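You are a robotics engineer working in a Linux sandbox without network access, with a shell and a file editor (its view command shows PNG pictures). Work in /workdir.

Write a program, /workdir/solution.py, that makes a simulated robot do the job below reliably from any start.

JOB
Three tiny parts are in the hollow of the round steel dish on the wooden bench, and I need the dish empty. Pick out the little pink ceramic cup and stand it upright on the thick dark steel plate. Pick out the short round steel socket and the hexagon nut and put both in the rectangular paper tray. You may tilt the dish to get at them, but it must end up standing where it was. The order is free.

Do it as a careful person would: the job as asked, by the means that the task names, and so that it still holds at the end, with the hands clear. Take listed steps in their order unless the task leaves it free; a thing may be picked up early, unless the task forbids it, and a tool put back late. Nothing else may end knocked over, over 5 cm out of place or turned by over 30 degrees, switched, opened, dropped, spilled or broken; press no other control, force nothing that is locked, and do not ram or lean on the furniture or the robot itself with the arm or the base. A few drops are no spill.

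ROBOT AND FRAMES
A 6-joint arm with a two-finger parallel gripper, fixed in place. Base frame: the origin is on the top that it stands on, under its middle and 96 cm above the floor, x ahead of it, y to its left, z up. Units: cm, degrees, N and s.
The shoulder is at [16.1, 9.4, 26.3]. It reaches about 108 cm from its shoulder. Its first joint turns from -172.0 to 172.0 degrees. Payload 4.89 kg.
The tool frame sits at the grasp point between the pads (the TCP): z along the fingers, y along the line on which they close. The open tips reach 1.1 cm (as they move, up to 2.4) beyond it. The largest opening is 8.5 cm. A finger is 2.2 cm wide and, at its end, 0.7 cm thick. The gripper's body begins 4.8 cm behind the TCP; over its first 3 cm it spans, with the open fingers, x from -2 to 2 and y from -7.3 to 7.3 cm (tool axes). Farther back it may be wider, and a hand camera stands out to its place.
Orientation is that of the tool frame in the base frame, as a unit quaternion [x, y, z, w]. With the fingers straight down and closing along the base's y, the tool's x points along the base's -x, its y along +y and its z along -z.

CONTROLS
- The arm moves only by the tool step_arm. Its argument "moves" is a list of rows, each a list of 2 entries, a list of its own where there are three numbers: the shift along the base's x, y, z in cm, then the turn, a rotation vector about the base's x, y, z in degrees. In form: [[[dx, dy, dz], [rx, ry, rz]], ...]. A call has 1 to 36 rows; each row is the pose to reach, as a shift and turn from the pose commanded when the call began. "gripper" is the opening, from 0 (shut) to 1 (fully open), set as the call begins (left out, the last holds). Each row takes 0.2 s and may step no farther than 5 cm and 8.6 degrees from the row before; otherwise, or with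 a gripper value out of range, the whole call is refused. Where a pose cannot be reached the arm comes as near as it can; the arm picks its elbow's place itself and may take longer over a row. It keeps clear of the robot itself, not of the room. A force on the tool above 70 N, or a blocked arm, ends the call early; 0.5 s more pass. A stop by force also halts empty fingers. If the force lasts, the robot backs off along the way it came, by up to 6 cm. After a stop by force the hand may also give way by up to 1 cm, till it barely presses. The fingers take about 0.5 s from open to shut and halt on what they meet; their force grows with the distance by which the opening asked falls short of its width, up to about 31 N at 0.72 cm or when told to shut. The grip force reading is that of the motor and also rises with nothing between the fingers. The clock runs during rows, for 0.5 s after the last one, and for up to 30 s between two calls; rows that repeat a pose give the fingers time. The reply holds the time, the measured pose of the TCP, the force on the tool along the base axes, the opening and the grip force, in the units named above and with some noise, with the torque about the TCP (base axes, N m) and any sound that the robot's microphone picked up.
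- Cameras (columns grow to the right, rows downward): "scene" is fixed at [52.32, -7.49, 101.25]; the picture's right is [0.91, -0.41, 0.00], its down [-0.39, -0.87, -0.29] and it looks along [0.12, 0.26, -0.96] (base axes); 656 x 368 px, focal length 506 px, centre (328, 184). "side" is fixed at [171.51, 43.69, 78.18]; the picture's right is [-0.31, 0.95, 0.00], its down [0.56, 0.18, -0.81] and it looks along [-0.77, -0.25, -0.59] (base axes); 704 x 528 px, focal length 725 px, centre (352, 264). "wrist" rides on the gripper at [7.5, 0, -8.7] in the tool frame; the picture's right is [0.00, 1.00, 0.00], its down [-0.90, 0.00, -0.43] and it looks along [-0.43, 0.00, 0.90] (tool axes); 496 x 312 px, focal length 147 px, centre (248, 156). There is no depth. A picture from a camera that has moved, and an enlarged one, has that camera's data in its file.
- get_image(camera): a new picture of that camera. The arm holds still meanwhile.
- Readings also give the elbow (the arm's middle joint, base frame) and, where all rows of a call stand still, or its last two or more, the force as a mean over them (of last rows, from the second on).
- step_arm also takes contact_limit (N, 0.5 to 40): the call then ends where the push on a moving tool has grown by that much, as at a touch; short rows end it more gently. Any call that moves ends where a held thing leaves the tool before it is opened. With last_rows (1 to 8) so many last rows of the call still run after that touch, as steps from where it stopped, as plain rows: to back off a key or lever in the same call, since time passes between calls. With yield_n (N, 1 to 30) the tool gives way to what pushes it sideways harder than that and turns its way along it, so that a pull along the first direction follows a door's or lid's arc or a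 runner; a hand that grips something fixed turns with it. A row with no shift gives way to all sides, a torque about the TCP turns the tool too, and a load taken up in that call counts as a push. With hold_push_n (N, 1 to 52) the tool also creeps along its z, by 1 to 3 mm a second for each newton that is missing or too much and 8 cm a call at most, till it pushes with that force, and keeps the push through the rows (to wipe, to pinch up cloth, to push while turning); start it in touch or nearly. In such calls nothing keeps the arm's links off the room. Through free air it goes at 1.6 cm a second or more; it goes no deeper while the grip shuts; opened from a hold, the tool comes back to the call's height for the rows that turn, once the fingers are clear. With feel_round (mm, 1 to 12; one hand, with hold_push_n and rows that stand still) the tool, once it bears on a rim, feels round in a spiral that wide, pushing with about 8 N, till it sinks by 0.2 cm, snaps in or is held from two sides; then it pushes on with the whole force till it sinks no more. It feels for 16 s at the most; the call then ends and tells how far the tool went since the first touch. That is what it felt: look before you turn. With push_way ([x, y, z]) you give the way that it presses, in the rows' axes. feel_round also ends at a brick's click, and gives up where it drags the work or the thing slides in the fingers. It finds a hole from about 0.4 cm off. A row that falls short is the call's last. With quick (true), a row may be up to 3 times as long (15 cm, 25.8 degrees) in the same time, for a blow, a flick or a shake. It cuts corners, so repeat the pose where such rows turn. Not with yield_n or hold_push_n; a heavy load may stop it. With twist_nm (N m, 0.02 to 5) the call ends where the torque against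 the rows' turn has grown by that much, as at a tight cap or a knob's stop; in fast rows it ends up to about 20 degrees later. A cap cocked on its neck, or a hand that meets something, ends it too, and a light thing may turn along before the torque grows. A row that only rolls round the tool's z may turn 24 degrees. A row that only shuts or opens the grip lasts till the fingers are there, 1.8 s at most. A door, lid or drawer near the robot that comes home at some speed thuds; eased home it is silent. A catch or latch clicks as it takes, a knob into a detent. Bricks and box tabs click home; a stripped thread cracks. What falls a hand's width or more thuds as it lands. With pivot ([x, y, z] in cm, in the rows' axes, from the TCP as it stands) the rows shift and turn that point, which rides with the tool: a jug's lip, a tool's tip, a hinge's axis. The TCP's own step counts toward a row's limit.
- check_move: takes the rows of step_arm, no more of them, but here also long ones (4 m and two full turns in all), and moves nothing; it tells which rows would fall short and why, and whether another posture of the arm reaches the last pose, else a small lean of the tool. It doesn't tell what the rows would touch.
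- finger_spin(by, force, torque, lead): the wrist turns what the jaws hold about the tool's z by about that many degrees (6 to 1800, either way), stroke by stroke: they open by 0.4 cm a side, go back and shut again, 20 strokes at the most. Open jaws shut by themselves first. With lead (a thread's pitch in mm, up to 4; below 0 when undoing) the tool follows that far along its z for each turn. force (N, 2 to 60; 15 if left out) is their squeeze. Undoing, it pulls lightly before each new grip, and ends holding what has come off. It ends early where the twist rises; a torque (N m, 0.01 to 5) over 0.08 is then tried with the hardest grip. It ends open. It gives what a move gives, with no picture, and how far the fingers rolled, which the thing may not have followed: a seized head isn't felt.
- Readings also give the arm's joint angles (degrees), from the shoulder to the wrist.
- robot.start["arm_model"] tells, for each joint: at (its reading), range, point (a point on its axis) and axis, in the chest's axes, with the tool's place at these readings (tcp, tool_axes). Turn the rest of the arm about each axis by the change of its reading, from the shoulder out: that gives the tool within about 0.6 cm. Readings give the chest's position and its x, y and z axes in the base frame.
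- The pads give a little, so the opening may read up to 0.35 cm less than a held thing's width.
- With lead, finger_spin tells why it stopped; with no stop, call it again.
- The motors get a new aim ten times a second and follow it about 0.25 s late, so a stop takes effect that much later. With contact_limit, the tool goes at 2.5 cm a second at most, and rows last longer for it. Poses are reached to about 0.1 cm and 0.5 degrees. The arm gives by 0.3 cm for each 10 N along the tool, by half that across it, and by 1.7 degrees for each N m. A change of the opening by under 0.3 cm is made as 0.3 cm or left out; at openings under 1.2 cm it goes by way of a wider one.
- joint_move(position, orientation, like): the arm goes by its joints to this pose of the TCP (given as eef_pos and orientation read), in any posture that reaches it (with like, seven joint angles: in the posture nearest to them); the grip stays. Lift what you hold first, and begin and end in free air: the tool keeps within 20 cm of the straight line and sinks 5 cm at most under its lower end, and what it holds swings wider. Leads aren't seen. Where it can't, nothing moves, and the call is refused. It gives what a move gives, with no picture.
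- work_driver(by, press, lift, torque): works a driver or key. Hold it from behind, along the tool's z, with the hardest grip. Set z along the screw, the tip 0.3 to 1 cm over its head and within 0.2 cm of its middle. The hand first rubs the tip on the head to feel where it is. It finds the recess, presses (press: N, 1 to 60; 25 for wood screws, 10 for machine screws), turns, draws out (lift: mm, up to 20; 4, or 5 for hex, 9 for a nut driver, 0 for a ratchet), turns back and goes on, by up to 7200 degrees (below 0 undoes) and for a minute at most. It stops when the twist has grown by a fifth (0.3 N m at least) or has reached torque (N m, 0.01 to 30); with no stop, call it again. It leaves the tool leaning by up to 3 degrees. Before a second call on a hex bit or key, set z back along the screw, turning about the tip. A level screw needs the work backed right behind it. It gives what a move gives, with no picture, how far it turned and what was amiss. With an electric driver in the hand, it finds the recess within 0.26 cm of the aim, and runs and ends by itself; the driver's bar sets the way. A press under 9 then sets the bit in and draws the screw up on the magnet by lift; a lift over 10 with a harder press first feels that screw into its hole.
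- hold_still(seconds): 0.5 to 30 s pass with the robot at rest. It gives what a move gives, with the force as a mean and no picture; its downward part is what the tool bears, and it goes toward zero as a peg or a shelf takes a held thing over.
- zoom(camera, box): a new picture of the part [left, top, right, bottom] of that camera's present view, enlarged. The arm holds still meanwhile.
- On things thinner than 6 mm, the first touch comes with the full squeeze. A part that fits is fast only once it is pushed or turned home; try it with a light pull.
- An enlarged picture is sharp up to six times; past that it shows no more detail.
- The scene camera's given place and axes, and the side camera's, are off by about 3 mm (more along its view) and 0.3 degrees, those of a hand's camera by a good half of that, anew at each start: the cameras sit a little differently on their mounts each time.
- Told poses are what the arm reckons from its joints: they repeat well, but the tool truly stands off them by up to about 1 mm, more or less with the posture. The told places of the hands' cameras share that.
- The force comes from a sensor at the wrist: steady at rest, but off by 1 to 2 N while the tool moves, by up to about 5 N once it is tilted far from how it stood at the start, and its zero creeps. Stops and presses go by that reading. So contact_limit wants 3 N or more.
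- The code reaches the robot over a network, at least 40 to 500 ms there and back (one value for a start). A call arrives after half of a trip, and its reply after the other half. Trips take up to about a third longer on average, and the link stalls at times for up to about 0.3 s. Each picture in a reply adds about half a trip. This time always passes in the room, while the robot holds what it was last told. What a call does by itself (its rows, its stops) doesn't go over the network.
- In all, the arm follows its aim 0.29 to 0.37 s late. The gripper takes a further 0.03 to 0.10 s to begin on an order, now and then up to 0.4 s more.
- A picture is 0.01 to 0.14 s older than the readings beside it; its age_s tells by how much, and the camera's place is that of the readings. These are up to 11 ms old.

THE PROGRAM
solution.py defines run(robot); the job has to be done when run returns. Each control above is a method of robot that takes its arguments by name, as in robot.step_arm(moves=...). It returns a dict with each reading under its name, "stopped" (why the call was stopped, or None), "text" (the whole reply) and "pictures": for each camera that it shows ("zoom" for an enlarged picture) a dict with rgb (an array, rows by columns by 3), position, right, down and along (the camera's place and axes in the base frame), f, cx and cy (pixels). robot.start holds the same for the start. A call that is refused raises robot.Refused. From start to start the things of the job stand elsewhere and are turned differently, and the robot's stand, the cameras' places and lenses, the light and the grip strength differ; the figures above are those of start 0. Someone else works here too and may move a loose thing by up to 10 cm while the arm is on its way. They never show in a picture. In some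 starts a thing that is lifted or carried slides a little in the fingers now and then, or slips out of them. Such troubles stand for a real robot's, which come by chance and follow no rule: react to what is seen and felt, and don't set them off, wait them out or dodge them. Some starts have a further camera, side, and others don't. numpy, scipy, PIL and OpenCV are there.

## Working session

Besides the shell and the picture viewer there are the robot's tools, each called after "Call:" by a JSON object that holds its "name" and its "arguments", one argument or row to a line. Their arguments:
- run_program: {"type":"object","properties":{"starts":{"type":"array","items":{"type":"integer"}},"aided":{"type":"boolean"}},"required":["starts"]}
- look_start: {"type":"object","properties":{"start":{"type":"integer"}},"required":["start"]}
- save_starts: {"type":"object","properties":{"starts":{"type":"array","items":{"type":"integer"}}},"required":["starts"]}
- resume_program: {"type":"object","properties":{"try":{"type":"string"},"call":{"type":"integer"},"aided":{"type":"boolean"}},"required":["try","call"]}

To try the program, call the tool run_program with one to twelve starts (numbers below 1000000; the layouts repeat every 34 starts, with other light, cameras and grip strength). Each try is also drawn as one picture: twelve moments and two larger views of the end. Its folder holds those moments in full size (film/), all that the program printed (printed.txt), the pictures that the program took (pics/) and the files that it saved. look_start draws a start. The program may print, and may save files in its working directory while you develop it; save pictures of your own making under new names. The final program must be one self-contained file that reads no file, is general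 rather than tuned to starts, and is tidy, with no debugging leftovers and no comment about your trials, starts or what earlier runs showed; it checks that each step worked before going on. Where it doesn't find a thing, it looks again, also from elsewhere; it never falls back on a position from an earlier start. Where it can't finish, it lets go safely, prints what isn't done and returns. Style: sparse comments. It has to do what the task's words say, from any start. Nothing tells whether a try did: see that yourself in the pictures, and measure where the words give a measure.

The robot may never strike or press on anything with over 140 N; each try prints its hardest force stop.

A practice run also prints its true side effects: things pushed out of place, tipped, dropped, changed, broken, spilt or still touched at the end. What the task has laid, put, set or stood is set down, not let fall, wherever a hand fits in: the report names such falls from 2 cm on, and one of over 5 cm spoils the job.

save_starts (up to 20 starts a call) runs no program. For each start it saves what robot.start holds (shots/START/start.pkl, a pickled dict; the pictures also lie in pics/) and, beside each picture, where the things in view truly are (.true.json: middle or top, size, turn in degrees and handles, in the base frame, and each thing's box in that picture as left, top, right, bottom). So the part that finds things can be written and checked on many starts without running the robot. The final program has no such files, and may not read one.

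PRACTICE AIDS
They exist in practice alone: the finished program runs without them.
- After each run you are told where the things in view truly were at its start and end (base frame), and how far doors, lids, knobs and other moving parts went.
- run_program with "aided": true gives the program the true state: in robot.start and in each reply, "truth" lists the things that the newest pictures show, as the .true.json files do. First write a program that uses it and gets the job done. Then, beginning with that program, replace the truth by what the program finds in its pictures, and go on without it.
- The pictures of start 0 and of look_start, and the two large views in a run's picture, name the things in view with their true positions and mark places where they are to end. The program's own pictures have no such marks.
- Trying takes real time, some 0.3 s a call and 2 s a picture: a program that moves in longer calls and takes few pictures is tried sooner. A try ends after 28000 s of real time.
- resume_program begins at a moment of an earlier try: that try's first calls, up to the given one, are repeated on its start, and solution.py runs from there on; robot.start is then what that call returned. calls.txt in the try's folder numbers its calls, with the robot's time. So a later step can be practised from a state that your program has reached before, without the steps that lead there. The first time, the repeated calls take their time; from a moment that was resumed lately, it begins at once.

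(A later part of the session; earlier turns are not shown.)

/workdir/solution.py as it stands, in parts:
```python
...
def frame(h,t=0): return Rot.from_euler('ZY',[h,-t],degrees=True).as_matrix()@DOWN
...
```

View /workdir/tmp/s.png

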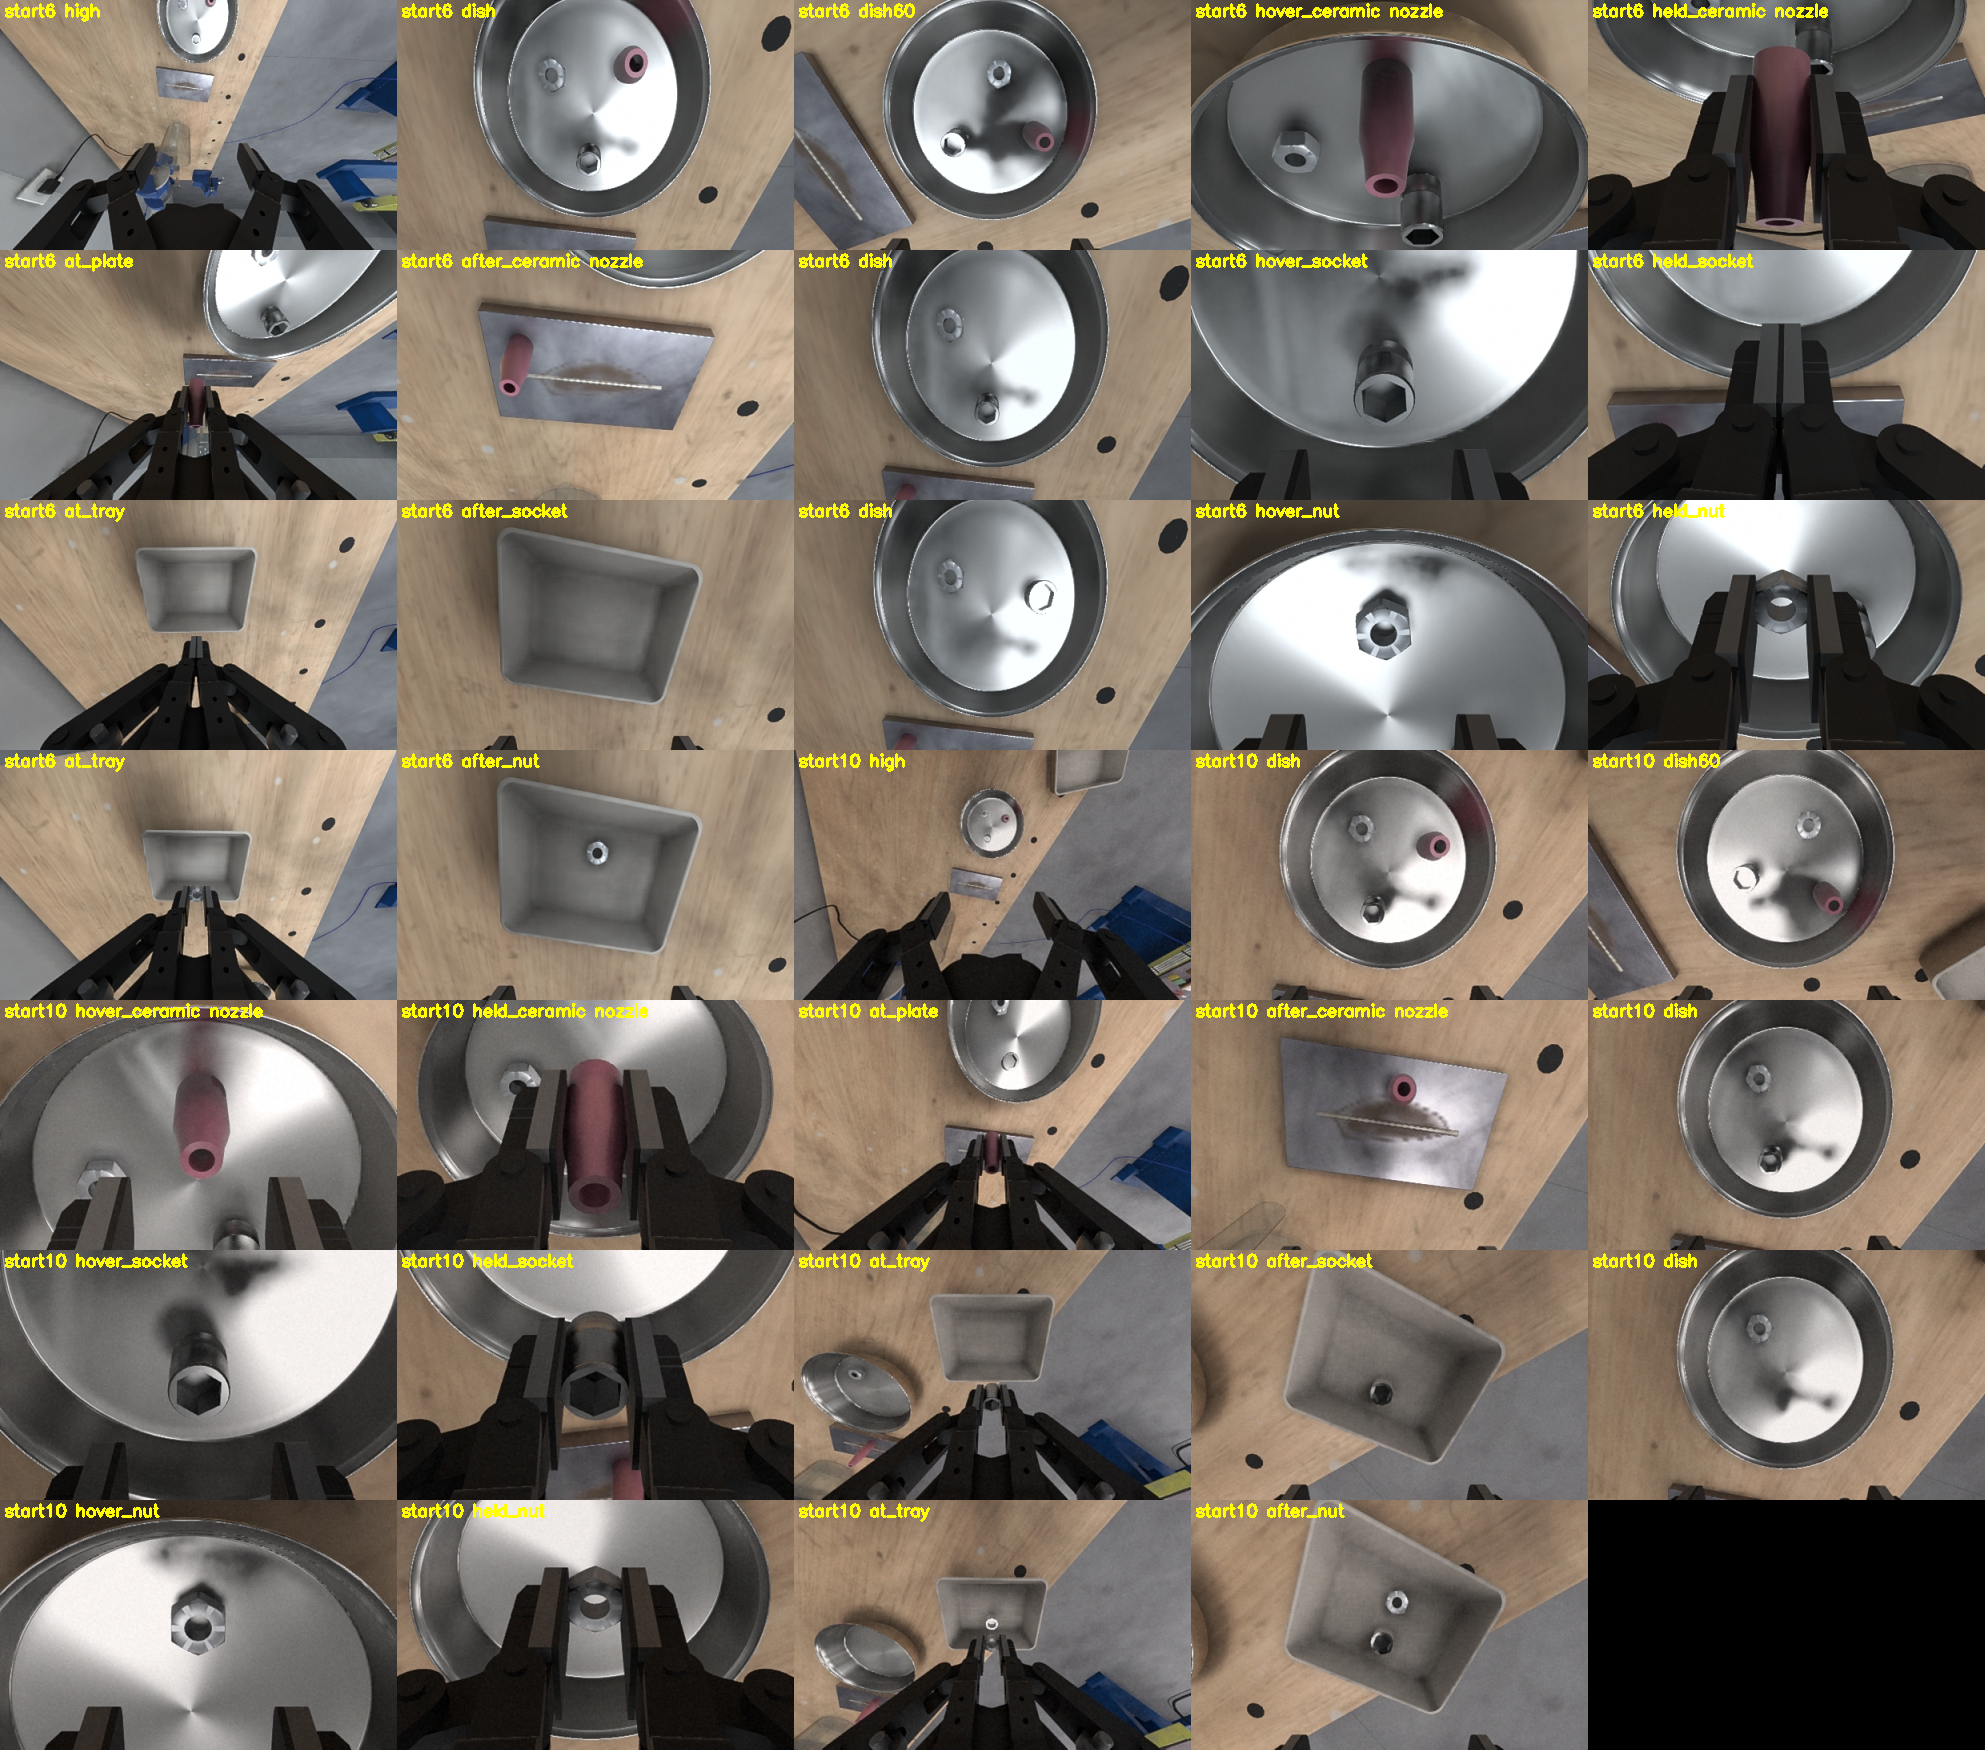

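```bash
cd /workdir
cat > p_arm.py <<'E'
import itertools
from dataclasses import dataclass

import cv2
import numpy as np
from scipy import ndimage, optimize
from scipy.spatial.transform import Rotation

UP = np.array([0.0, 0.0, 1.0])
FULL_OPEN = 8.5
TIP = 2.4
LENS = np.array([7.5, 0.0, -8.7])


class Trouble(Exception):
    """A step that did not work."""


def wrap(angle, period=360):
    return (angle + period / 2) % period - period / 2


def unit(angle):
    a = np.radians(angle)
    return np.stack([np.cos(a), np.sin(a), 0 * a], -1)


def bearing(v):
    return np.degrees(np.arctan2(v[1], v[0]))


def flat_distance(a, b):
    return np.hypot(a[0] - b[0], a[1] - b[1])


def tool_axes(angles):
    """Angles are heading, pitch and roll; at zero the fingers point down."""
    return Rotation.from_euler("ZYX", np.multiply(angles, [1, -1, 1]), degrees=True).as_matrix() * [-1, 1, -1]


def raised(pose, z):
    return np.r_[pose[:2], z, pose[3:]]


class Arm:
    """Kinematics and moves. A pose is x, y, z, heading, pitch, roll."""

    def __init__(self, robot):
        self.robot, self.state = robot, robot.start
        model, chest = robot.start["arm_model"], np.array(robot.start["chest position"])
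        self.used = np.linalg.norm(model["axis"], axis=1) > 0.5
        self.at, self.limits, self.axes = (np.array(model[k])[self.used] for k in ("at", "range", "axis"))
        self.points = np.array(model["point"])[self.used] + chest
        self.tcp, self.tool = model["tcp"] + chest, np.array(model["tool_axes"]).T
        self.hub = self.points[0] * [1, 1, 0]

    @property
    def rotation(self):
        return Rotation.from_quat(self.state["orientation"]).as_matrix()

    @property
    def pose(self):
        angles = Rotation.from_matrix(self.rotation * [-1, 1, -1]).as_euler("ZYX", degrees=True)
        return np.r_[self.state["eef_pos"], angles * [1, -1, 1]]

    @property
    def width(self):
        return self.state["grip_width"]

    def azimuth(self, point):
        return bearing(point[:2] - self.hub[:2])

    def forward(self, joints):
        turn, shift, points, axes = np.eye(3), np.zeros(3), [], []
        steps = Rotation.from_rotvec(self.axes * (joints - self.at)[:, None], degrees=True).as_matrix()
        for point, axis, step in zip(self.points, self.axes, steps):
            points.append(turn @ point + shift)
            axes.append(turn @ axis)
            shift, turn = shift + turn @ (point - step @ point), turn @ step
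        return turn @ self.tcp + shift, turn @ self.tool, np.array(points), np.array(axes)

    def reaches(self, pose):
        """Whether the pose can be had elbow up, well inside the joints' ranges."""
        base, goal = self.azimuth(pose) - 12, tool_axes(pose[3:])
        joints = np.array([base, 30, 90, 120, 90, wrap(base - pose[3])])
        for _ in range(30):
            tcp, tool, points, axes = self.forward(joints)
            error = np.r_[pose[:3] - tcp, 30 * Rotation.from_matrix(goal @ tool.T).as_rotvec()]
            if np.linalg.norm(error) < 0.03:
                return 14 < joints[2] < 156.5 and abs(joints[5]) < 165
            jacobian = np.r_[np.cross(axes, tcp - points).T, 30 * axes.T]
            step = np.linalg.solve(jacobian.T @ jacobian + 2 * np.eye(6), jacobian.T @ error)
            joints = np.clip(joints + np.degrees(step * min(1, 0.5 / abs(step).max())), *self.limits.T)
        return False

    def path(self, start, end, stride):
        """Poses along an arc round the first joint, eased at both ends."""
        a, b = (np.array([flat_distance(p, self.hub), self.azimuth(p), p[2],
                          wrap(p[3] - self.azimuth(p) + 12) - 12, p[4], p[5]]) for p in (start, end))
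        d = b - a
        length = np.linalg.norm([d[0], np.radians(d[1]) * max(a[0], b[0]), d[2]])
        turn = np.linalg.norm([d[1] + d[3], d[4], d[5]])
        count = int(np.ceil(1.25 * max(length / stride, turn / 7, 0.1)))
        u = np.arange(1, count + 1) / count
        steps = a + d * (u - 0.04 * np.sin(2 * np.pi * u))[:, None]
        return [np.r_[self.hub + r * unit(az) + z * UP, az + h, p, q] for r, az, z, h, p, q in steps]

    def rows(self, poses):
        here, back = self.pose[:3], self.rotation.T
        return [[(p[:3] - here).tolist(), Rotation.from_matrix(tool_axes(p[3:]) @ back).as_rotvec(degrees=True).tolist()]
                for p in poses]

    def can_pass(self, *poses):
        route = [p for a, b in zip((self.pose,) + poses, poses) for p in self.path(a, b, 12)]
        picks = np.unique(np.linspace(0, len(route) - 1, 36).round().astype(int))
        try:
            return "fall short" not in self.robot.check_move(moves=self.rows([route[k] for k in picks]))["text"]
        except self.robot.Refused:
            return False

    def move(self, pose, stride=3.5, **options):
        """True if the move ran to its end."""
        route = self.path(self.pose, pose, stride)
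        for k in range(0, len(route), 34):
            rows = self.rows(route[k:k + 34])
            self.state = self.robot.step_arm(moves=rows + rows[-1:], **options)
            if self.state["stopped"]:
                return False
            if "out of reach" in self.state["text"]:
                self.rest()
                return False
        return True

    def rest(self, **options):
        self.state = self.robot.step_arm(moves=[[[0, 0, 0], [0, 0, 0]]] * 2, **options)

    def grip(self, width):
        self.rest(gripper=float(np.clip(width / FULL_OPEN, 0, 1)))


def hand_points(width):
    """Points on the outline of the hand at this opening, in the tool frame."""
    a = width / 2
    back = np.sqrt(5.7 ** 2 - (a - 0.5) ** 2) - 5.7
    knuckle, outer = np.array([a + 3.4, -2.7 + back]), np.array([6.4 + 0.11 * width, -7.3])
    slabs = [(1.1, a + y, z + back) for y in (0, 0.7) for z in (2.3, 1.2, 0, -1.4)]
    slabs += [(0.75, a + 1.4, z + back) for z in (1.75, 0.6, -0.8)]
    slabs += [(1.4, a + 1.6, -1.9 + back), (0.7, a + 3.0, -2.1 + back), (1.8, a + 1.3, -4), (2, 2, -4.8), (2, 4, -8)]
    slabs += [(0.8, *(knuckle + k * (outer - knuckle))) for k in (0, 0.25, 0.5, 0.75, 1)]
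    points = [(i * x, j * y, z) for x, y, z in slabs for i in (-1, 0, 1) for j in (-1, 1)]
    points += [(x, y, z) for x, z in ((-5.5, -8.3), (-5.5, -12), (6.4, -9.4), (8.6, -8.4), (9.9, -10.7))
               for y in (-2, 0, 2)]
    points += [(*(r * unit(k)[:2]), z) for r, z in ((3.9, -10), (3.9, -15), (4.6, -21)) for k in range(0, 360, 45)]
    return np.array(points)
E
cat > t_aid.py <<'E'

import pickle
LOG=[];OUT=open('trace.txt','w')
NZ='ceramic nozzle'; PL='thick steel plate'; TR='paper tray'; DI='steel parts dish'
class Spy:
    def __init__(s,r): s.r=r; s.start=r.start; s.Refused=r.Refused; s.T={t['name']:t for t in r.start['truth']}; s.held=None; s.tag=''; s.rel=None
    def __getattr__(s,n):
        def f(**kw):
            r=getattr(s.r,n)(**kw)
            for t in r.get('truth',[]):
                o=s.T.get(t['name'])
                if o and 'size' in t and t['name']!=s.held and np.linalg.norm(np.array(o['centre'])-t['centre'])>.4:
                    m=f"MOVED {t['name']} {o['centre']} -> {t['centre']} tilt {t['tilt']} during {s.tag} tcp {r.get('eef_pos')}"; print(m); print(m,file=OUT)
                s.T[t['name']]=t
            if n=='step_arm':
                rel=None
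                if s.held:
                    rel=Rotation.from_quat(r['orientation']).inv().apply(np.array(s.T[s.held]['centre'])-r['eef_pos']).round(2)
                    if s.rel is not None and np.linalg.norm(rel-s.rel)>.25: print('SLIDE',s.held,s.tag,s.rel,rel,'at',s.T[s.held]['centre'],'tilt',s.T[s.held]['tilt'],'w',r['grip_width'],'tcp',r['eef_pos'],(r['stopped'] or '')[:70])
                s.rel=rel
                print(r['time'],s.tag,r['eef_pos'],r['force'],r['grip_width'],r['grip_force'],r['stopped'],[l for l in r['text'].split('\n')[11:] if 'chest' not in l and 'joints allow' not in l and 'stopped' not in l],rel,s.held and s.T[s.held]['tilt'],file=OUT)
            if r.get('pictures'): LOG.append(dict(tag=s.tag,pics=r['pictures'],truth=dict(s.T),pose=s.arm.pose,width=s.arm.width))
            return r
        return f
def run(robot):
    s=Spy(robot); a=s.arm=Arm(s)
    try: job(a,s)
    except Trouble as e: print('TROUBLE',e)
    finally: pickle.dump(LOG,open('log.pkl','wb')); OUT.close()
def job(a,s):
    T=s.T; C=lambda n: np.array(T[n]['centre'])
    z0=T['nut']['foot_top_z'][0]-1.4
    yaw=T['nut']['yaw']; dish0=C(NZ)+3*unit(yaw)-2*unit(yaw+90)
    dish=lambda: np.r_[(C(DI) if DI in T else dish0)[:2],z0+2.5]
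    def ground(P,g,skip):
        h=np.zeros(len(P)); rho=np.hypot(*(P-dish())[:,:2].T)
        h=np.where(rho<7.5+g,np.interp(rho+g,[6.1,7.1],[1.4,4.2]),h)
        d=P-C(TR);y=T[TR]['yaw'];e=np.maximum(abs(d@unit(y))-6.5,abs(d@unit(y+90))-5)
        h=np.maximum(h,np.where(e<g,np.interp(e+g,[-1.3,-.35],[.4,5]),0))
        for n in (NZ,'socket','nut'):
            if n!=skip: h=np.maximum(h,np.where(np.hypot(*(P-C(n))[:,:2].T)<.95+g,T[n]['foot_top_z'][1]-z0,0))
        return z0+h
    def room(p,w,skip):
        P=p[:3]+hand_points(w)@tool_axes(p[3:]).T
        return next((g for g in (.9,.7,.5,.35,.2,.1,0) if (P[:,2]>ground(P,g,skip)).all()),-1)
    def zoom(tag,P,r,cam='wrist'):
        s.tag=tag
        if cam=='wrist':
            R=a.rotation; c=dict(position=a.pose[:3]+R@LENS,right=R[:,1],down=R@[-.903,0,-.43],along=R@[-.43,0,.903],f=146.6,cx=248,cy=156)
        else: c=s.start['pictures'][cam]
        d=np.array(P)-c['position']; w=d@c['along']; u,v=c['cx']+c['f']*(d@c['right'])/w,c['cy']+c['f']*(d@c['down'])/w; h=c['f']*r/w
        H,W=s.start['pictures'][cam]['rgb'].shape[:2]
        try: s.zoom(camera=cam,box=[int(max(0,u-h)),int(max(0,v-h)),int(min(W,u+h)),int(min(H,v+h))])
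        except s.Refused as e: print('refused',e)
    def view(tag,P,side,r=10):
        az=a.azimuth(P); s.tag='to '+tag
        for b,t in [(b,t) for b in (4,7,10,13,16,19,22,1,-2) for t in (0,10,20,30,-10)]:
            lens=np.r_[(P-b*unit(az)+side*unit(az+90))[:2],z0+22]
            p=np.r_[lens-tool_axes([az,t,0])@LENS,az,t,0]
            if abs(np.degrees(np.arctan2(b,20))-t-10)<14 and a.reaches(p) and a.can_pass(p): break
        else: raise Trouble('no view')
        a.move(p); zoom(tag,P,r)
    def best(opts,hover):
        for k,(c,p) in enumerate(sorted(opts,key=lambda o:o[0])):
            if a.reaches(p) and a.reaches(raised(p,hover)) and a.can_pass(raised(p,hover),p): print('pose',p.round(1),round(c,2),k,file=OUT); return p
        raise Trouble('no pose')
    def spots():
        c=C(PL); y=T[PL]['yaw']
        return [(abs(u)*.05,c+u*unit(y)+v*unit(y+90)+.6*UP) for u in np.linspace(-5.5,5.5,7) for v in (-2.4,2.4)]
    if a.pose[2]<z0+22: a.move(raised(a.pose,z0+22))
    az=a.azimuth(dish()); a.move(np.r_[(a.hub+min(80,flat_distance(dish(),a.hub))*unit(az))[:2],z0+26,az,0,0],gripper=1)
    s.tag='high'; s.get_image(camera='wrist')
    hover=z0+10.5
    for name in [NZ,'socket','nut']:
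      for attempt in range(4):
        view('dishA',dish(),-4); view('dishB',dish(),4)
        c=C(name); foot=T[name]['foot_top_z'][0]
        if T[name]['tilt']>30 or flat_distance(c,dish())>7:
            view('lostA',c,-4,8); view('lostB',c,4,8); s.tag='lost'; s.get_image(camera='scene')
            print('LOST',name,T[name]['centre'],T[name]['tilt'],'rho',flat_distance(c,dish()).round(1)); break
        pitches=(0,8,16)
        if name==NZ: pitches=[next((t for t in range(0,41,5) if any(a.reaches(np.r_[sp[:2],z0+4.5,a.azimuth(sp),t,0]) for k,sp in spots() if k<.2 or t>25)),40)]
        opts=[]
        for t in pitches:
            for h in a.azimuth(c)+np.arange(-120,121,10):
                R=tool_axes([h,t,0])
                p=np.r_[c[:2],foot+2.3]-R[:,2] if name==NZ else np.r_[c[:2],foot+(.6 if name=='socket' else .2)+1.1*np.sin(np.radians(t))]-R[:,2]*2.4
                p=np.r_[p,h,t,0]; opts.append((abs(wrap(h-a.azimuth(c)))*.002+t*.02-room(p,3.2,name),p))
        p=best(opts,hover); s.tag='to hover'
        a.move(raised(p,hover),gripper=3.2/8.5); s.tag='to low'
        a.move(raised(p,p[2]+4.6 if name==NZ else foot+6),2); zoom('hover_'+name,c,3.5)
        if flat_distance(c,C(name))>.5: a.move(raised(p,hover),gripper=1); continue
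        s.tag='down'; a.move(p,1,contact_limit=4); s.tag='shut'; a.grip(0)
        if a.width<1: a.grip(3.2); a.move(raised(p,hover)); a.grip(8.5); continue
        s.held=name; s.tag='grasped'; a.rest(); zoom('grasp_'+name,a.pose[:3]+a.rotation[:,2],3.5); s.tag='lift'
        lost=lambda: a.width<1
        a.move(raised(p,hover),1.5); zoom('held_'+name,a.pose[:3]+a.rotation[:,2],3.5)
        if not lost():
            t=p[4]
            if name==NZ:
                opts=[(k+abs(dh)*.01,np.r_[sp+2.3*UP-tool_axes([a.azimuth(sp)+dh,t,0])[:,2],a.azimuth(sp)+dh,t,0]) for k,sp in spots() for dh in (0,-20,20)]
            else:
                y=T[TR]['yaw'];opts=[]
                for u,v,dh,l in itertools.product((-1,0,1),(-1.7,1.7),range(0,360,30),(0,10,18)):
                    sp=np.r_[(C(TR)+u*unit(y)+v*unit(y+90))[:2],z0+(1 if name=='socket' else .65)+l*.03]; h=y+dh; e=np.radians(h-a.azimuth(sp))
                    ang=[h,t-l*np.cos(e),l*np.sin(e)]; q=np.r_[sp-tool_axes(ang)[:,2]*2.4,ang]
                    opts.append((l*.03+abs(wrap(h-a.azimuth(sp)))*.002-room(q,2.8,name),q))
            q=best(opts,hover); s.tag='carry'
            if name==NZ and flat_distance(q,a.hub)<40 and flat_distance(p,q)>30: a.move(raised(p,z0+20)); a.move(raised(q,z0+20))
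            if not lost(): a.move(raised(q,hover))
            zoom('at_'+name,C(PL if name==NZ else TR),10); zoom('held2_'+name,a.pose[:3]+a.rotation[:,2],3.5)
        if not lost(): s.tag='lower'; a.move(raised(q,q[2]+1.5),1.5)
        if not lost(): s.tag='touch'; a.move(raised(q,q[2]-.3),.3,contact_limit=3); zoom('set_'+name,C(PL if name==NZ else TR),10)
        if lost():
            a.rest(); s.held=None; a.move(raised(a.pose,hover)); a.grip(8.5); continue
        s.tag='open'; a.grip(2.8); s.held=None; s.tag='leave'
        a.move(raised(a.pose,z0+12),1.5); a.grip(8.5)
        view('afterA_'+name,C(PL if name==NZ else TR),-3); view('afterB_'+name,C(PL if name==NZ else TR),3)
        if name==NZ and flat_distance(q,a.hub)<40 and flat_distance(p,q)>30: a.move(raised(a.pose,z0+20)); a.move(raised(p,z0+20))
        break
    view('dish_end',dish(),0); s.tag='end'; s.get_image(camera='scene')
E
cat p_arm.py t_aid.py > solution.py
```

```text
(no output)
```

Call:
{"name": "run_program", "arguments": {
  "starts": [1,3,4,5,7,8,11,12,14,18,29,30],
  "aided": true
}}

```text
start 1: the program ran to its end; ended at 130 s after 102 calls; force stops 0; side effects: none; picture: runs/007_start1/film.png
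truly, at the start (base frame, cm): ceramic nozzle middle [72.0, 25.7, -4.2], turned 0.0 degrees; thick steel plate middle [94.1, 5.3, -7.4], turned -163.0 degrees; socket middle [78.0, 23.7, -5.2], turned 0.0 degrees; paper tray middle [65.6, -2.4, -5.5], turned -128.0 degrees; nut middle [73.0, 20.7, -6.2], turned 0.0 degrees; steel parts dish middle [75.0, 23.7, -5.9], turned 0.0 degrees
truly, at the end (base frame, cm): ceramic nozzle middle [93.4, 7.6, -4.4], turned 35.0 degrees; thick steel plate middle [94.1, 5.3, -7.4], turned -163.0 degrees; socket middle [66.4, -4.2, -6.2], turned -56.0 degrees; paper tray middle [65.6, -2.4, -5.5], turned -128.0 degrees; nut middle [63.5, -2.0, -7.2], turned -98.0 degrees; steel parts dish middle [75.0, 23.7, -5.9], turned 0.0 degrees; measuring jug middle [110.0, 19.3, -0.7], turned 180.0 degrees
SLIDE nut carry [0.12 0.   2.  ] [ 0.16 -0.06  1.69] at [63.5, -2.1, 0.8] tilt 1 w 1.61 tcp [63.67, -2.15, 2.49] 
SLIDE nut open [0.19 0.02 1.44] [0.19 0.03 2.04] at [63.5, -2.0, -7.2] tilt 0 w 2.79 tcp [63.64, -2.13, -5.16]

start 3: the program ran to its end; ended at 123 s after 113 calls; force stops 0; side effects: none; picture: runs/007_start3/film.png
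truly, at the start (base frame, cm): ceramic nozzle middle [72.0, 3.8, -4.2], turned 0.0 degrees; thick steel plate middle [102.5, 11.9, -7.4], turned 18.0 degrees; socket middle [78.0, 1.8, -5.2], turned 0.0 degrees; paper tray middle [55.5, -11.4, -5.5], turned -17.0 degrees; nut middle [73.0, -1.2, -6.2], turned 0.0 degrees
truly, at the end (base frame, cm): ceramic nozzle middle [98.3, 13.1, -4.4], turned 34.0 degrees; thick steel plate middle [102.5, 11.9, -7.4], turned 18.0 degrees; socket middle [55.1, -9.5, -6.2], turned 72.0 degrees; paper tray middle [55.5, -11.4, -5.5], turned -17.0 degrees; nut middle [54.0, -12.7, -7.2], turned 73.0 degrees; steel parts dish middle [75.0, 1.8, -5.9], turned 0.0 degrees; measuring jug middle [110.0, -2.6, -0.7], turned 180.0 degrees
MOVED nut [73.0, -1.2, -6.2] -> [76.1, 0.6, -6.2] tilt 0 during to low tcp [73.02, -1.18, -0.58]
MOVED nut [76.1, 0.6, -6.2] -> [78.1, 1.8, -6.2] tilt 0 during hover_nut tcp None

start 4: the program ran to its end; ended at 114 s after 102 calls; force stops 0; side effects: none; picture: runs/007_start4/film.png
truly, at the start (base frame, cm): ceramic nozzle middle [72.0, 0.3, -4.2], turned 0.0 degrees; thick steel plate middle [109.6, 11.5, -7.4], turned 40.0 degrees; socket middle [78.0, -1.7, -5.2], turned 0.0 degrees; paper tray middle [49.0, -14.0, -5.5], turned 157.0 degrees; nut middle [73.0, -4.7, -6.2], turned 0.0 degrees; steel parts dish middle [75.0, -1.7, -5.9], turned 0.0 degrees
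truly, at the end (base frame, cm): ceramic nozzle middle [105.2, 10.9, -4.4], turned 25.0 degrees; thick steel plate middle [109.6, 11.5, -7.4], turned 40.0 degrees; socket middle [48.7, -12.0, -6.2], turned 72.0 degrees; paper tray middle [49.0, -14.0, -5.5], turned 157.0 degrees; nut middle [47.4, -15.2, -7.2], turned 6.0 degrees; steel parts dish middle [75.0, -1.7, -5.9], turned 0.0 degrees; right fitting bench drawer middle [82.8, 4.6, -21.9], slid to 0.0 (shut 0.0, open 38.5); measuring jug middle [110.0, -6.1, -0.7], turned 180.0 degrees
truly, parts that move: right fitting bench drawer slides from 0 (shut) to 385 (open) mm: 0 at the start, 0 to 0 on the way, 0 at the end
SLIDE ceramic nozzle carry [-0.08  0.02  0.97] [ 0.05 -0.03  0.74] at [105.1, 11.0, 1.8] tilt 1 w 1.79 tcp [104.83, 11.0, 2.49]

start 5: the program ran to its end; ended at 148 s after 102 calls; force stops 0; side effects: none; picture: runs/007_start5/film.png
truly, at the start (base frame, cm): ceramic nozzle middle [77.0, 15.7, -4.2], turned 0.0 degrees; thick steel plate middle [100.6, 28.8, -7.4], turned -50.0 degrees; socket middle [83.0, 13.7, -5.2], turned 0.0 degrees; paper tray middle [68.9, -9.7, -5.5], turned 50.0 degrees; nut middle [78.0, 10.7, -6.2], turned 0.0 degrees; steel parts dish middle [80.0, 13.7, -5.9], turned 0.0 degrees
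truly, at the end (base frame, cm): ceramic nozzle middle [96.5, 30.0, -4.4], turned 36.0 degrees; thick steel plate middle [100.6, 28.8, -7.4], turned -50.0 degrees; socket middle [69.9, -11.1, -6.2], turned -49.0 degrees; paper tray middle [68.9, -9.7, -5.5], turned 50.0 degrees; nut middle [67.0, -9.4, -7.2], turned -100.0 degrees; steel parts dish middle [80.0, 13.7, -5.9], turned 0.0 degrees; measuring jug middle [115.0, 9.3, -0.7], turned -180.0 degrees
SLIDE socket open [-0.06 -0.03  1.64] [-0.06 -0.06  2.8 ] at [69.9, -11.1, -6.2] tilt 0 w 2.81 tcp [69.87, -11.01, -3.4]

start 7: the program ran to its end; ended at 150 s after 102 calls; force stops 0; side effects: none; picture: runs/007_start7/film.png
truly, at the start (base frame, cm): ceramic nozzle middle [77.0, 4.6, -4.2], turned 0.0 degrees; thick steel plate middle [89.5, 21.7, -7.4], turned 170.0 degrees; socket middle [83.0, 2.6, -5.2], turned 0.0 degrees; paper tray middle [57.4, -1.5, -5.5], turned -37.0 degrees; nut middle [78.0, -0.4, -6.2], turned 0.0 degrees; steel parts dish middle [80.0, 2.6, -5.9], turned 0.0 degrees
truly, at the end (base frame, cm): ceramic nozzle middle [90.0, 24.1, -4.4], turned 42.0 degrees; thick steel plate middle [89.5, 21.7, -7.4], turned 170.0 degrees; socket middle [57.7, 0.5, -6.2], turned 51.0 degrees; paper tray middle [57.4, -1.5, -5.5], turned -37.0 degrees; nut middle [55.5, -2.3, -7.2], turned -6.0 degrees; steel parts dish middle [80.0, 2.6, -5.9], turned 0.0 degrees; measuring jug middle [115.0, -1.8, -0.7], turned -180.0 degrees

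start 8: the program ran to its end; ended at 120 s after 102 calls; force stops 0; side effects: none; picture: runs/007_start8/film.png
truly, at the start (base frame, cm): ceramic nozzle middle [72.0, 17.0, -4.2], turned 0.0 degrees; thick steel plate middle [100.5, 27.0, -7.4], turned 141.0 degrees; socket middle [78.0, 15.0, -5.2], turned 0.0 degrees; paper tray middle [51.0, 7.3, -5.5], turned -98.0 degrees; nut middle [73.0, 12.0, -6.2], turned 0.0 degrees; steel parts dish middle [75.0, 15.0, -5.9], turned 0.0 degrees
truly, at the end (base frame, cm): ceramic nozzle middle [97.6, 26.3, -4.4], turned 42.0 degrees; thick steel plate middle [100.5, 27.0, -7.4], turned 141.0 degrees; socket middle [52.6, 6.1, -6.2], turned -20.0 degrees; paper tray middle [51.0, 7.3, -5.5], turned -98.0 degrees; nut middle [49.2, 6.5, -7.2], turned -68.0 degrees; steel parts dish middle [75.0, 15.0, -5.9], turned 0.0 degrees; measuring jug middle [110.0, 10.6, -0.7], turned 180.0 degrees

start 11: the program ran to its end; ended at 105 s after 102 calls; force stops 0; side effects: none; picture: runs/007_start11/film.png
truly, at the start (base frame, cm): ceramic nozzle middle [85.7, 22.0, -4.2], turned 0.0 degrees; thick steel plate middle [102.6, 22.9, -7.4], turned 94.0 degrees; socket middle [91.7, 20.0, -5.2], turned 0.0 degrees; paper tray middle [57.3, 5.5, -5.5], turned 166.0 degrees; nut middle [86.7, 17.0, -6.2], turned 0.0 degrees
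truly, at the end (base frame, cm): ceramic nozzle middle [100.2, 22.7, -4.4], turned 38.0 degrees; thick steel plate middle [102.6, 22.9, -7.4], turned 94.0 degrees; socket middle [56.7, 7.4, -6.2], turned 63.0 degrees; paper tray middle [57.3, 5.5, -5.5], turned 166.0 degrees; nut middle [56.0, 4.1, -7.2], turned 17.0 degrees; steel parts dish middle [88.7, 20.0, -5.9], turned 0.0 degrees; right fitting bench drawer middle [82.8, 14.6, -21.9], slid to 0.0 (shut 0.0, open 38.5); measuring jug middle [123.7, 15.6, -0.7], turned 180.0 degrees
truly, parts that move: right fitting bench drawer slides from 0 (shut) to 385 (open) mm: 0 at the start, 0 to 0 on the way, 0 at the end

start 12: the program ran to its end; ended at 132 s after 102 calls; force stops 0; side effects: none; picture: runs/007_start12/film.png
truly, at the start (base frame, cm): ceramic nozzle middle [42.9, -11.8, 3.8], turned -45.0 degrees; thick steel plate middle [60.2, -20.1, 0.6], turned -144.0 degrees; socket middle [45.8, -17.4, 2.8], turned -45.0 degrees; paper tray middle [29.3, -25.0, 2.5], turned 20.0 degrees; nut middle [40.1, -16.0, 1.8], turned -45.0 degrees; steel parts dish middle [43.6, -15.3, 2.1], turned -45.0 degrees; measuring jug middle [65.3, -43.2, 7.3], turned 135.0 degrees
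truly, at the end (base frame, cm): ceramic nozzle middle [58.8, -18.1, 3.6], turned 4.0 degrees; thick steel plate middle [60.2, -20.1, 0.6], turned -144.0 degrees; socket middle [29.0, -26.9, 1.8], turned -90.0 degrees; paper tray middle [29.3, -25.0, 2.5], turned 20.0 degrees; nut middle [27.8, -23.7, 0.8], turned -130.0 degrees; steel parts dish middle [43.6, -15.3, 2.1], turned -45.0 degrees; right fitting bench drawer middle [33.5, -12.8, -13.9], slid to 0.0 (shut 0.0, open 38.5); measuring jug middle [65.3, -43.2, 7.3], turned 135.0 degrees
truly, parts that move: right fitting bench drawer slides from 0 (shut) to 385 (open) mm: 0 at the start, 0 to 0 on the way, 0 at the end

start 14: the program ran to its end; ended at 135 s after 102 calls; force stops 0; side effects: none; picture: runs/007_start14/film.png
truly, at the start (base frame, cm): ceramic nozzle middle [21.9, -26.4, 3.8], turned -90.0 degrees; thick steel plate middle [31.1, -50.4, 0.6], turned 67.0 degrees; socket middle [19.9, -32.4, 2.8], turned -90.0 degrees; paper tray middle [31.7, 1.1, 2.5], turned -180.0 degrees; nut middle [16.9, -27.4, 1.8], turned -90.0 degrees
truly, at the end (base frame, cm): ceramic nozzle middle [33.3, -51.4, 3.6], turned -33.0 degrees; thick steel plate middle [31.1, -50.4, 0.6], turned 67.0 degrees; socket middle [31.6, 2.7, 1.8], turned 72.0 degrees; paper tray middle [31.7, 1.1, 2.5], turned -180.0 degrees; nut middle [30.7, -0.6, 0.8], turned 8.0 degrees; steel parts dish middle [19.9, -29.4, 2.1], turned -90.0 degrees; measuring jug middle [15.5, -64.3, 7.3], turned 90.0 degrees
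SLIDE socket open [ 0.06 -0.06  1.59] [0.07 0.22 1.74] at [31.6, 2.7, 1.8] tilt 0 w 2.77 tcp [32.12, 2.8, 3.47]

start 18: the program ran to its end; ended at 131 s after 106 calls; force stops 0; side effects: none; picture: runs/007_start18/film.png
truly, at the start (base frame, cm): ceramic nozzle middle [61.2, -17.0, 3.8], turned -180.0 degrees; thick steel plate middle [19.4, -27.6, 0.6], turned -161.0 degrees; socket middle [55.2, -15.0, 2.8], turned -180.0 degrees; paper tray middle [78.5, -15.0, 2.5], turned -28.0 degrees; nut middle [60.2, -12.0, 1.8], turned -180.0 degrees; measuring jug middle [23.3, -10.6, 7.3], turned 0.0 degrees
truly, at the end (base frame, cm): ceramic nozzle middle [20.2, -29.8, 3.6], turned 143.0 degrees; thick steel plate middle [19.4, -27.6, 0.6], turned -161.0 degrees; socket middle [78.4, -13.1, 1.8], turned -102.0 degrees; paper tray middle [78.5, -15.0, 2.5], turned -28.0 degrees; nut middle [76.8, -16.1, 0.8], turned -179.0 degrees; steel parts dish middle [58.2, -15.0, 2.1], turned 180.0 degrees; right fitting bench drawer middle [42.3, -9.6, -13.9], slid to 0.0 (shut 0.0, open 38.5); measuring jug middle [23.3, -10.6, 7.3], turned 0.0 degrees
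truly, parts that move: right fitting bench drawer slides from 0 (shut) to 385 (open) mm: 0 at the start, 0 to 0 on the way, 0 at the end

start 29: the program ran to its end; ended at 157 s after 113 calls; force stops 0; side effects: none; picture: runs/007_start29/film.png
truly, at the start (base frame, cm): ceramic nozzle middle [41.6, -10.4, 3.8], turned -45.0 degrees; thick steel plate middle [52.8, -27.1, 0.6], turned 61.0 degrees; socket middle [44.4, -16.1, 2.8], turned -45.0 degrees; paper tray middle [28.9, 10.3, 2.5], turned 73.0 degrees; nut middle [38.8, -14.7, 1.8], turned -45.0 degrees; steel parts dish middle [42.3, -14.0, 2.1], turned -45.0 degrees; measuring jug middle [64.0, -41.9, 7.3], turned 135.0 degrees
truly, at the end (base frame, cm): ceramic nozzle middle [54.9, -28.3, 3.6], turned 1.0 degrees; thick steel plate middle [52.8, -27.1, 0.6], turned 61.0 degrees; socket middle [30.3, 9.1, 1.8], turned -38.0 degrees; paper tray middle [29.1, 10.8, 2.5], turned 73.0 degrees; nut middle [27.0, 10.1, 0.8], turned -75.0 degrees; steel parts dish middle [42.3, -14.0, 2.1], turned -45.0 degrees; right fitting bench drawer middle [33.5, -12.8, -13.9], slid to 0.0 (shut 0.0, open 38.5); measuring jug middle [64.0, -41.9, 7.3], turned 135.0 degrees
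truly, parts that move: right fitting bench drawer slides from 0 (shut) to 385 (open) mm: 0 at the start, 0 to 0 on the way, 0 at the end; left fitting bench drawer slides from 0 (shut) to 385 (open) mm: 0 at the start, 0 to 0 on the way, 0 at the end
MOVED socket [44.4, -16.1, 2.8] -> [44.0, -13.1, 2.8] tilt 0 during to hover tcp [44.38, -16.06, 10.49]
SLIDE socket open [-0.03  0.01  1.63] [ 0.18 -0.25  1.78] at [30.1, 8.7, 1.8] tilt 0 w 2.77 tcp [30.63, 9.0, 3.5] 
MOVED socket [30.1, 8.7, 1.8] -> [30.3, 9.1, 1.8] tilt 0 during open tcp [27.69, 10.21, 3.26]
MOVED paper tray [28.9, 10.3, 2.5] -> [29.1, 10.8, 2.5] tilt 0 during open tcp [27.69, 10.21, 3.26]
SLIDE nut open [ 0.03 -0.01  2.24] [0.04 0.23 2.55] at [27.0, 10.1, 0.8] tilt 0 w 2.85 tcp [27.69, 10.21, 3.26]

start 30: the program ran to its end; ended at 125 s after 102 calls; force stops 0; side effects: none; picture: runs/007_start30/film.png
truly, at the start (base frame, cm): ceramic nozzle middle [21.9, -35.5, 3.8], turned -90.0 degrees; thick steel plate middle [30.2, -62.8, 0.6], turned -115.0 degrees; socket middle [19.9, -41.5, 2.8], turned -90.0 degrees; paper tray middle [23.7, -19.1, 2.5], turned 165.0 degrees; nut middle [16.9, -36.5, 1.8], turned -90.0 degrees; steel parts dish middle [19.9, -38.5, 2.1], turned -90.0 degrees; measuring jug middle [15.5, -73.5, 7.3], turned 90.0 degrees
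truly, at the end (base frame, cm): ceramic nozzle middle [27.9, -61.7, 3.6], turned -45.0 degrees; thick steel plate middle [30.2, -62.8, 0.6], turned -115.0 degrees; socket middle [22.1, -20.5, 1.8], turned -121.0 degrees; paper tray middle [23.7, -19.1, 2.5], turned 165.0 degrees; nut middle [24.1, -17.4, 0.8], turned 15.0 degrees; steel parts dish middle [19.9, -38.5, 2.1], turned -90.0 degrees; right fitting bench drawer middle [14.5, -32.7, -13.9], slid to 0.0 (shut 0.0, open 38.5); measuring jug middle [15.5, -73.5, 7.3], turned 90.0 degrees
truly, parts that move: right fitting bench drawer slides from 0 (shut) to 385 (open) mm: 0 at the start, 0 to 0 on the way, 0 at the end; left fitting bench drawer slides from 0 (shut) to 385 (open) mm: 0 at the start, 0 to 0 on the way, 0 at the end
```

```bash
cd /workdir
for s in 1 5 29; do echo == $s; grep -E 'pose|lift|carry|lower|touch|open|down|shut' runs/007_start$s/trace.txt | tail -n 16 | sed 's/stopped in row \([0-9]*\): the force on the tool changed.*tool got/TOUCH\1/' | cut -c1-150; done
```

```text
== 1
56.2 shut [78.03, 23.69, -3.58] [1.3, -0.5, 0.2] 1.87 37.2 None [] None None
60.3 lift [77.95, 23.69, 2.49] [1.1, -0.6, -0.5] 1.87 36.6 None [] [0.04 0.02 1.59] 0
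pose [ 66.3  -4.2  -4.6 -38.    0.   -0. ] -0.83 0
64.6 carry [66.39, -4.2, 2.51] [0.5, 0.7, 0.4] 1.87 37.1 None [] [0.   0.01 1.61] 0
67.6 lower [66.26, -4.21, -3.06] [0.5, 0.5, 0.3] 1.87 36.9 None [] [-0.03  0.03  1.64] 1
70.2 touch [66.33, -4.27, -4.59] [1.1, -0.4, 0.9] 1.87 37.1 TOUCH9 [] [ 0.01 -0.04  1.61] 0
72.2 open [66.33, -4.27, -4.6] [1.1, -0.6, 0.3] 2.84 0.1 None [] [ 0.01 -0.04  1.6 ] 0
pose [73.  20.7 -4.  57.2  0.   0. ] -0.82 0
95.5 down [73.03, 20.76, -4.01] [0.9, 0.7, 0.8] 3.17 0.1 None [] None None
97.5 shut [73.04, 20.75, -4.0] [0.8, 1.0, 0.9] 1.65 37.2 None [] None None
101.5 lift [72.97, 20.7, 2.5] [-0.2, 0.3, -0.3] 1.61 37.2 None [] [0.12 0.   2.  ] 1
pose [ 63.6  -2.1  -4.9 -38.    0.   -0. ] -0.83 0
107.1 carry [63.67, -2.15, 2.49] [1.3, 0.1, -1.3] 1.61 37.3 None [] [ 0.16 -0.06  1.69] 1
110.1 lower [63.66, -2.13, -3.42] [0.2, -0.6, 0.0] 1.61 36.9 None [] [ 0.21 -0.01  1.48] 1
112.8 touch [63.64, -2.13, -5.16] [0.3, 0.7, 1.0] 1.61 36.6 TOUCH9 [] [0.19 0.02 1.44] 1
114.8 open [63.64, -2.13, -5.16] [0.5, 0.5, 0.4] 2.79 0.2 None [] [0.19 0.03 2.04] 0
== 5
pose [ 69.6 -11.6  -4.6 320.    0.   -0. ] -0.84 0
73.6 carry [69.6, -11.12, 2.45] [0.7, -0.4, -0.5] 1.79 40.0 None ['hardest press of base, trunk or arm so far: 42 N'] [-0.05 -0.04  1.65] 1
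76.4 lower [69.79, -10.98, 2.29] [0.5, -0.5, -0.4] 1.79 39.7 stopped in row 3: the arm was blocked (forearm on something outside); the commanded pose 
82.7 touch [69.86, -11.03, -3.36] [0.4, -0.4, 0.1] 1.79 39.9 stopped in row 27: the arm was blocked (forearm on something outside); the commanded pose
84.8 open [69.87, -11.01, -3.4] [0.6, -0.6, 0.9] 2.81 0.0 None ['the forearm leant on something, up to 13 N', 'hardest press of base, trunk or arm so 
91.5 to afterA_socket [70.02, -10.89, 4.01] [0.6, -0.3, 0.0] 8.53 0.0 stopped in row 3: the arm was blocked (forearm on something outside); the comman
pose [78.  10.7 -4.  58.5  0.   0. ] -0.8 0
111.1 down [78.01, 10.7, -4.02] [1.1, 0.4, 0.3] 3.25 0.1 None ['hardest press of base, trunk or arm so far: 70 N', 'stops so far: 3'] None None
112.8 shut [78.01, 10.7, -4.02] [1.3, 0.2, 0.5] 1.61 39.8 None ['hardest press of base, trunk or arm so far: 70 N', 'stops so far: 3'] None None
117.4 lift [77.95, 10.72, 2.52] [0.6, 0.0, 0.2] 1.61 39.6 None ['hardest press of base, trunk or arm so far: 70 N', 'stops so far: 3'] [0.04 0.02 2.22
pose [ 67.   -9.4  -5.  320.    0.   -0. ] -0.84 0
123.6 carry [66.94, -9.36, 2.46] [0.8, -0.4, 0.1] 1.61 39.6 None ['hardest press of base, trunk or arm so far: 70 N', 'stops so far: 3'] [-0.   -0.06 
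127.2 lower [66.96, -9.38, -3.41] [0.7, -0.3, 0.6] 1.61 40.2 None ['hardest press of base, trunk or arm so far: 70 N', 'stops so far: 3'] [-0.05  0.01
130.0 touch [67.0, -9.39, -5.02] [0.8, -0.5, 0.9] 1.61 39.7 TOUCH9 ['hardest press of base, trunk or arm so far: 70 N', 'stops so far: 3'] [-0.01  0.0
132.3 open [67.0, -9.39, -5.02] [0.8, -0.7, 0.7] 2.83 0.1 None ['hardest press of base, trunk or arm so far: 70 N', 'stops so far: 3'] [-0.01  0.01  2
139.4 to afterA_nut [69.52, -11.04, 4.67] [0.4, -0.6, -0.1] 8.48 0.2 stopped in row 5: the arm was blocked (forearm on something outside); the command
== 29
pose [ 30.6   9.    3.7 343.   -8.   -6. ] -0.53 12
82.7 carry [30.63, 9.01, 10.53] [0.3, -0.3, -0.6] 1.92 31.0 None [] [-0.04 -0.    1.65] 10
86.1 lower [30.61, 8.99, 5.19] [0.3, 0.0, -0.1] 1.92 30.4 None [] [ 0.05 -0.01  1.62] 10
88.9 touch [30.64, 9.0, 3.51] [0.1, 0.0, 0.0] 1.92 30.7 TOUCH9 [] [-0.03  0.01  1.63] 10
91.2 open [30.63, 9.0, 3.5] [0.1, -0.1, 0.2] 2.77 0.1 None [] [ 0.18 -0.25  1.78] 0
pose [ 38.8 -14.7   4.   15.9   0.    0. ] -0.82 0
119.3 down [38.81, -14.68, 4.01] [-0.5, -0.7, 0.2] 3.26 0.1 None [] None None
121.0 shut [38.82, -14.68, 4.01] [0.3, -0.2, 0.4] 1.59 30.8 None [] None None
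125.5 lift [38.81, -14.69, 10.45] [0.0, -0.2, -0.7] 1.59 30.4 None [] [0.1  0.02 2.15] 0
pose [ 27.6  10.2   3.5 343.  -13.3 -12.1] -0.28 10
130.4 carry [27.62, 10.1, 10.52] [0.1, -0.1, -0.3] 1.59 30.7 None [] [0.02 0.   2.23] 18
133.9 lower [27.67, 10.17, 4.96] [0.1, -0.4, 0.2] 1.59 30.7 None [] [ 0.06 -0.    2.18] 18
136.8 touch [27.66, 10.19, 3.22] [-0.1, -0.7, 2.8] 1.59 30.8 None [] [ 0.03 -0.01  2.24] 18
MOVED socket [30.1, 8.7, 1.8] -> [30.3, 9.1, 1.8] tilt 0 during open tcp [27.69, 10.21, 3.26]
MOVED paper tray [28.9, 10.3, 2.5] -> [29.1, 10.8, 2.5] tilt 0 during open tcp [27.69, 10.21, 3.26]
139.1 open [27.69, 10.21, 3.26] [0.0, -0.5, 5.1] 2.85 0.1 None [] [0.04 0.23 2.55] 0
```

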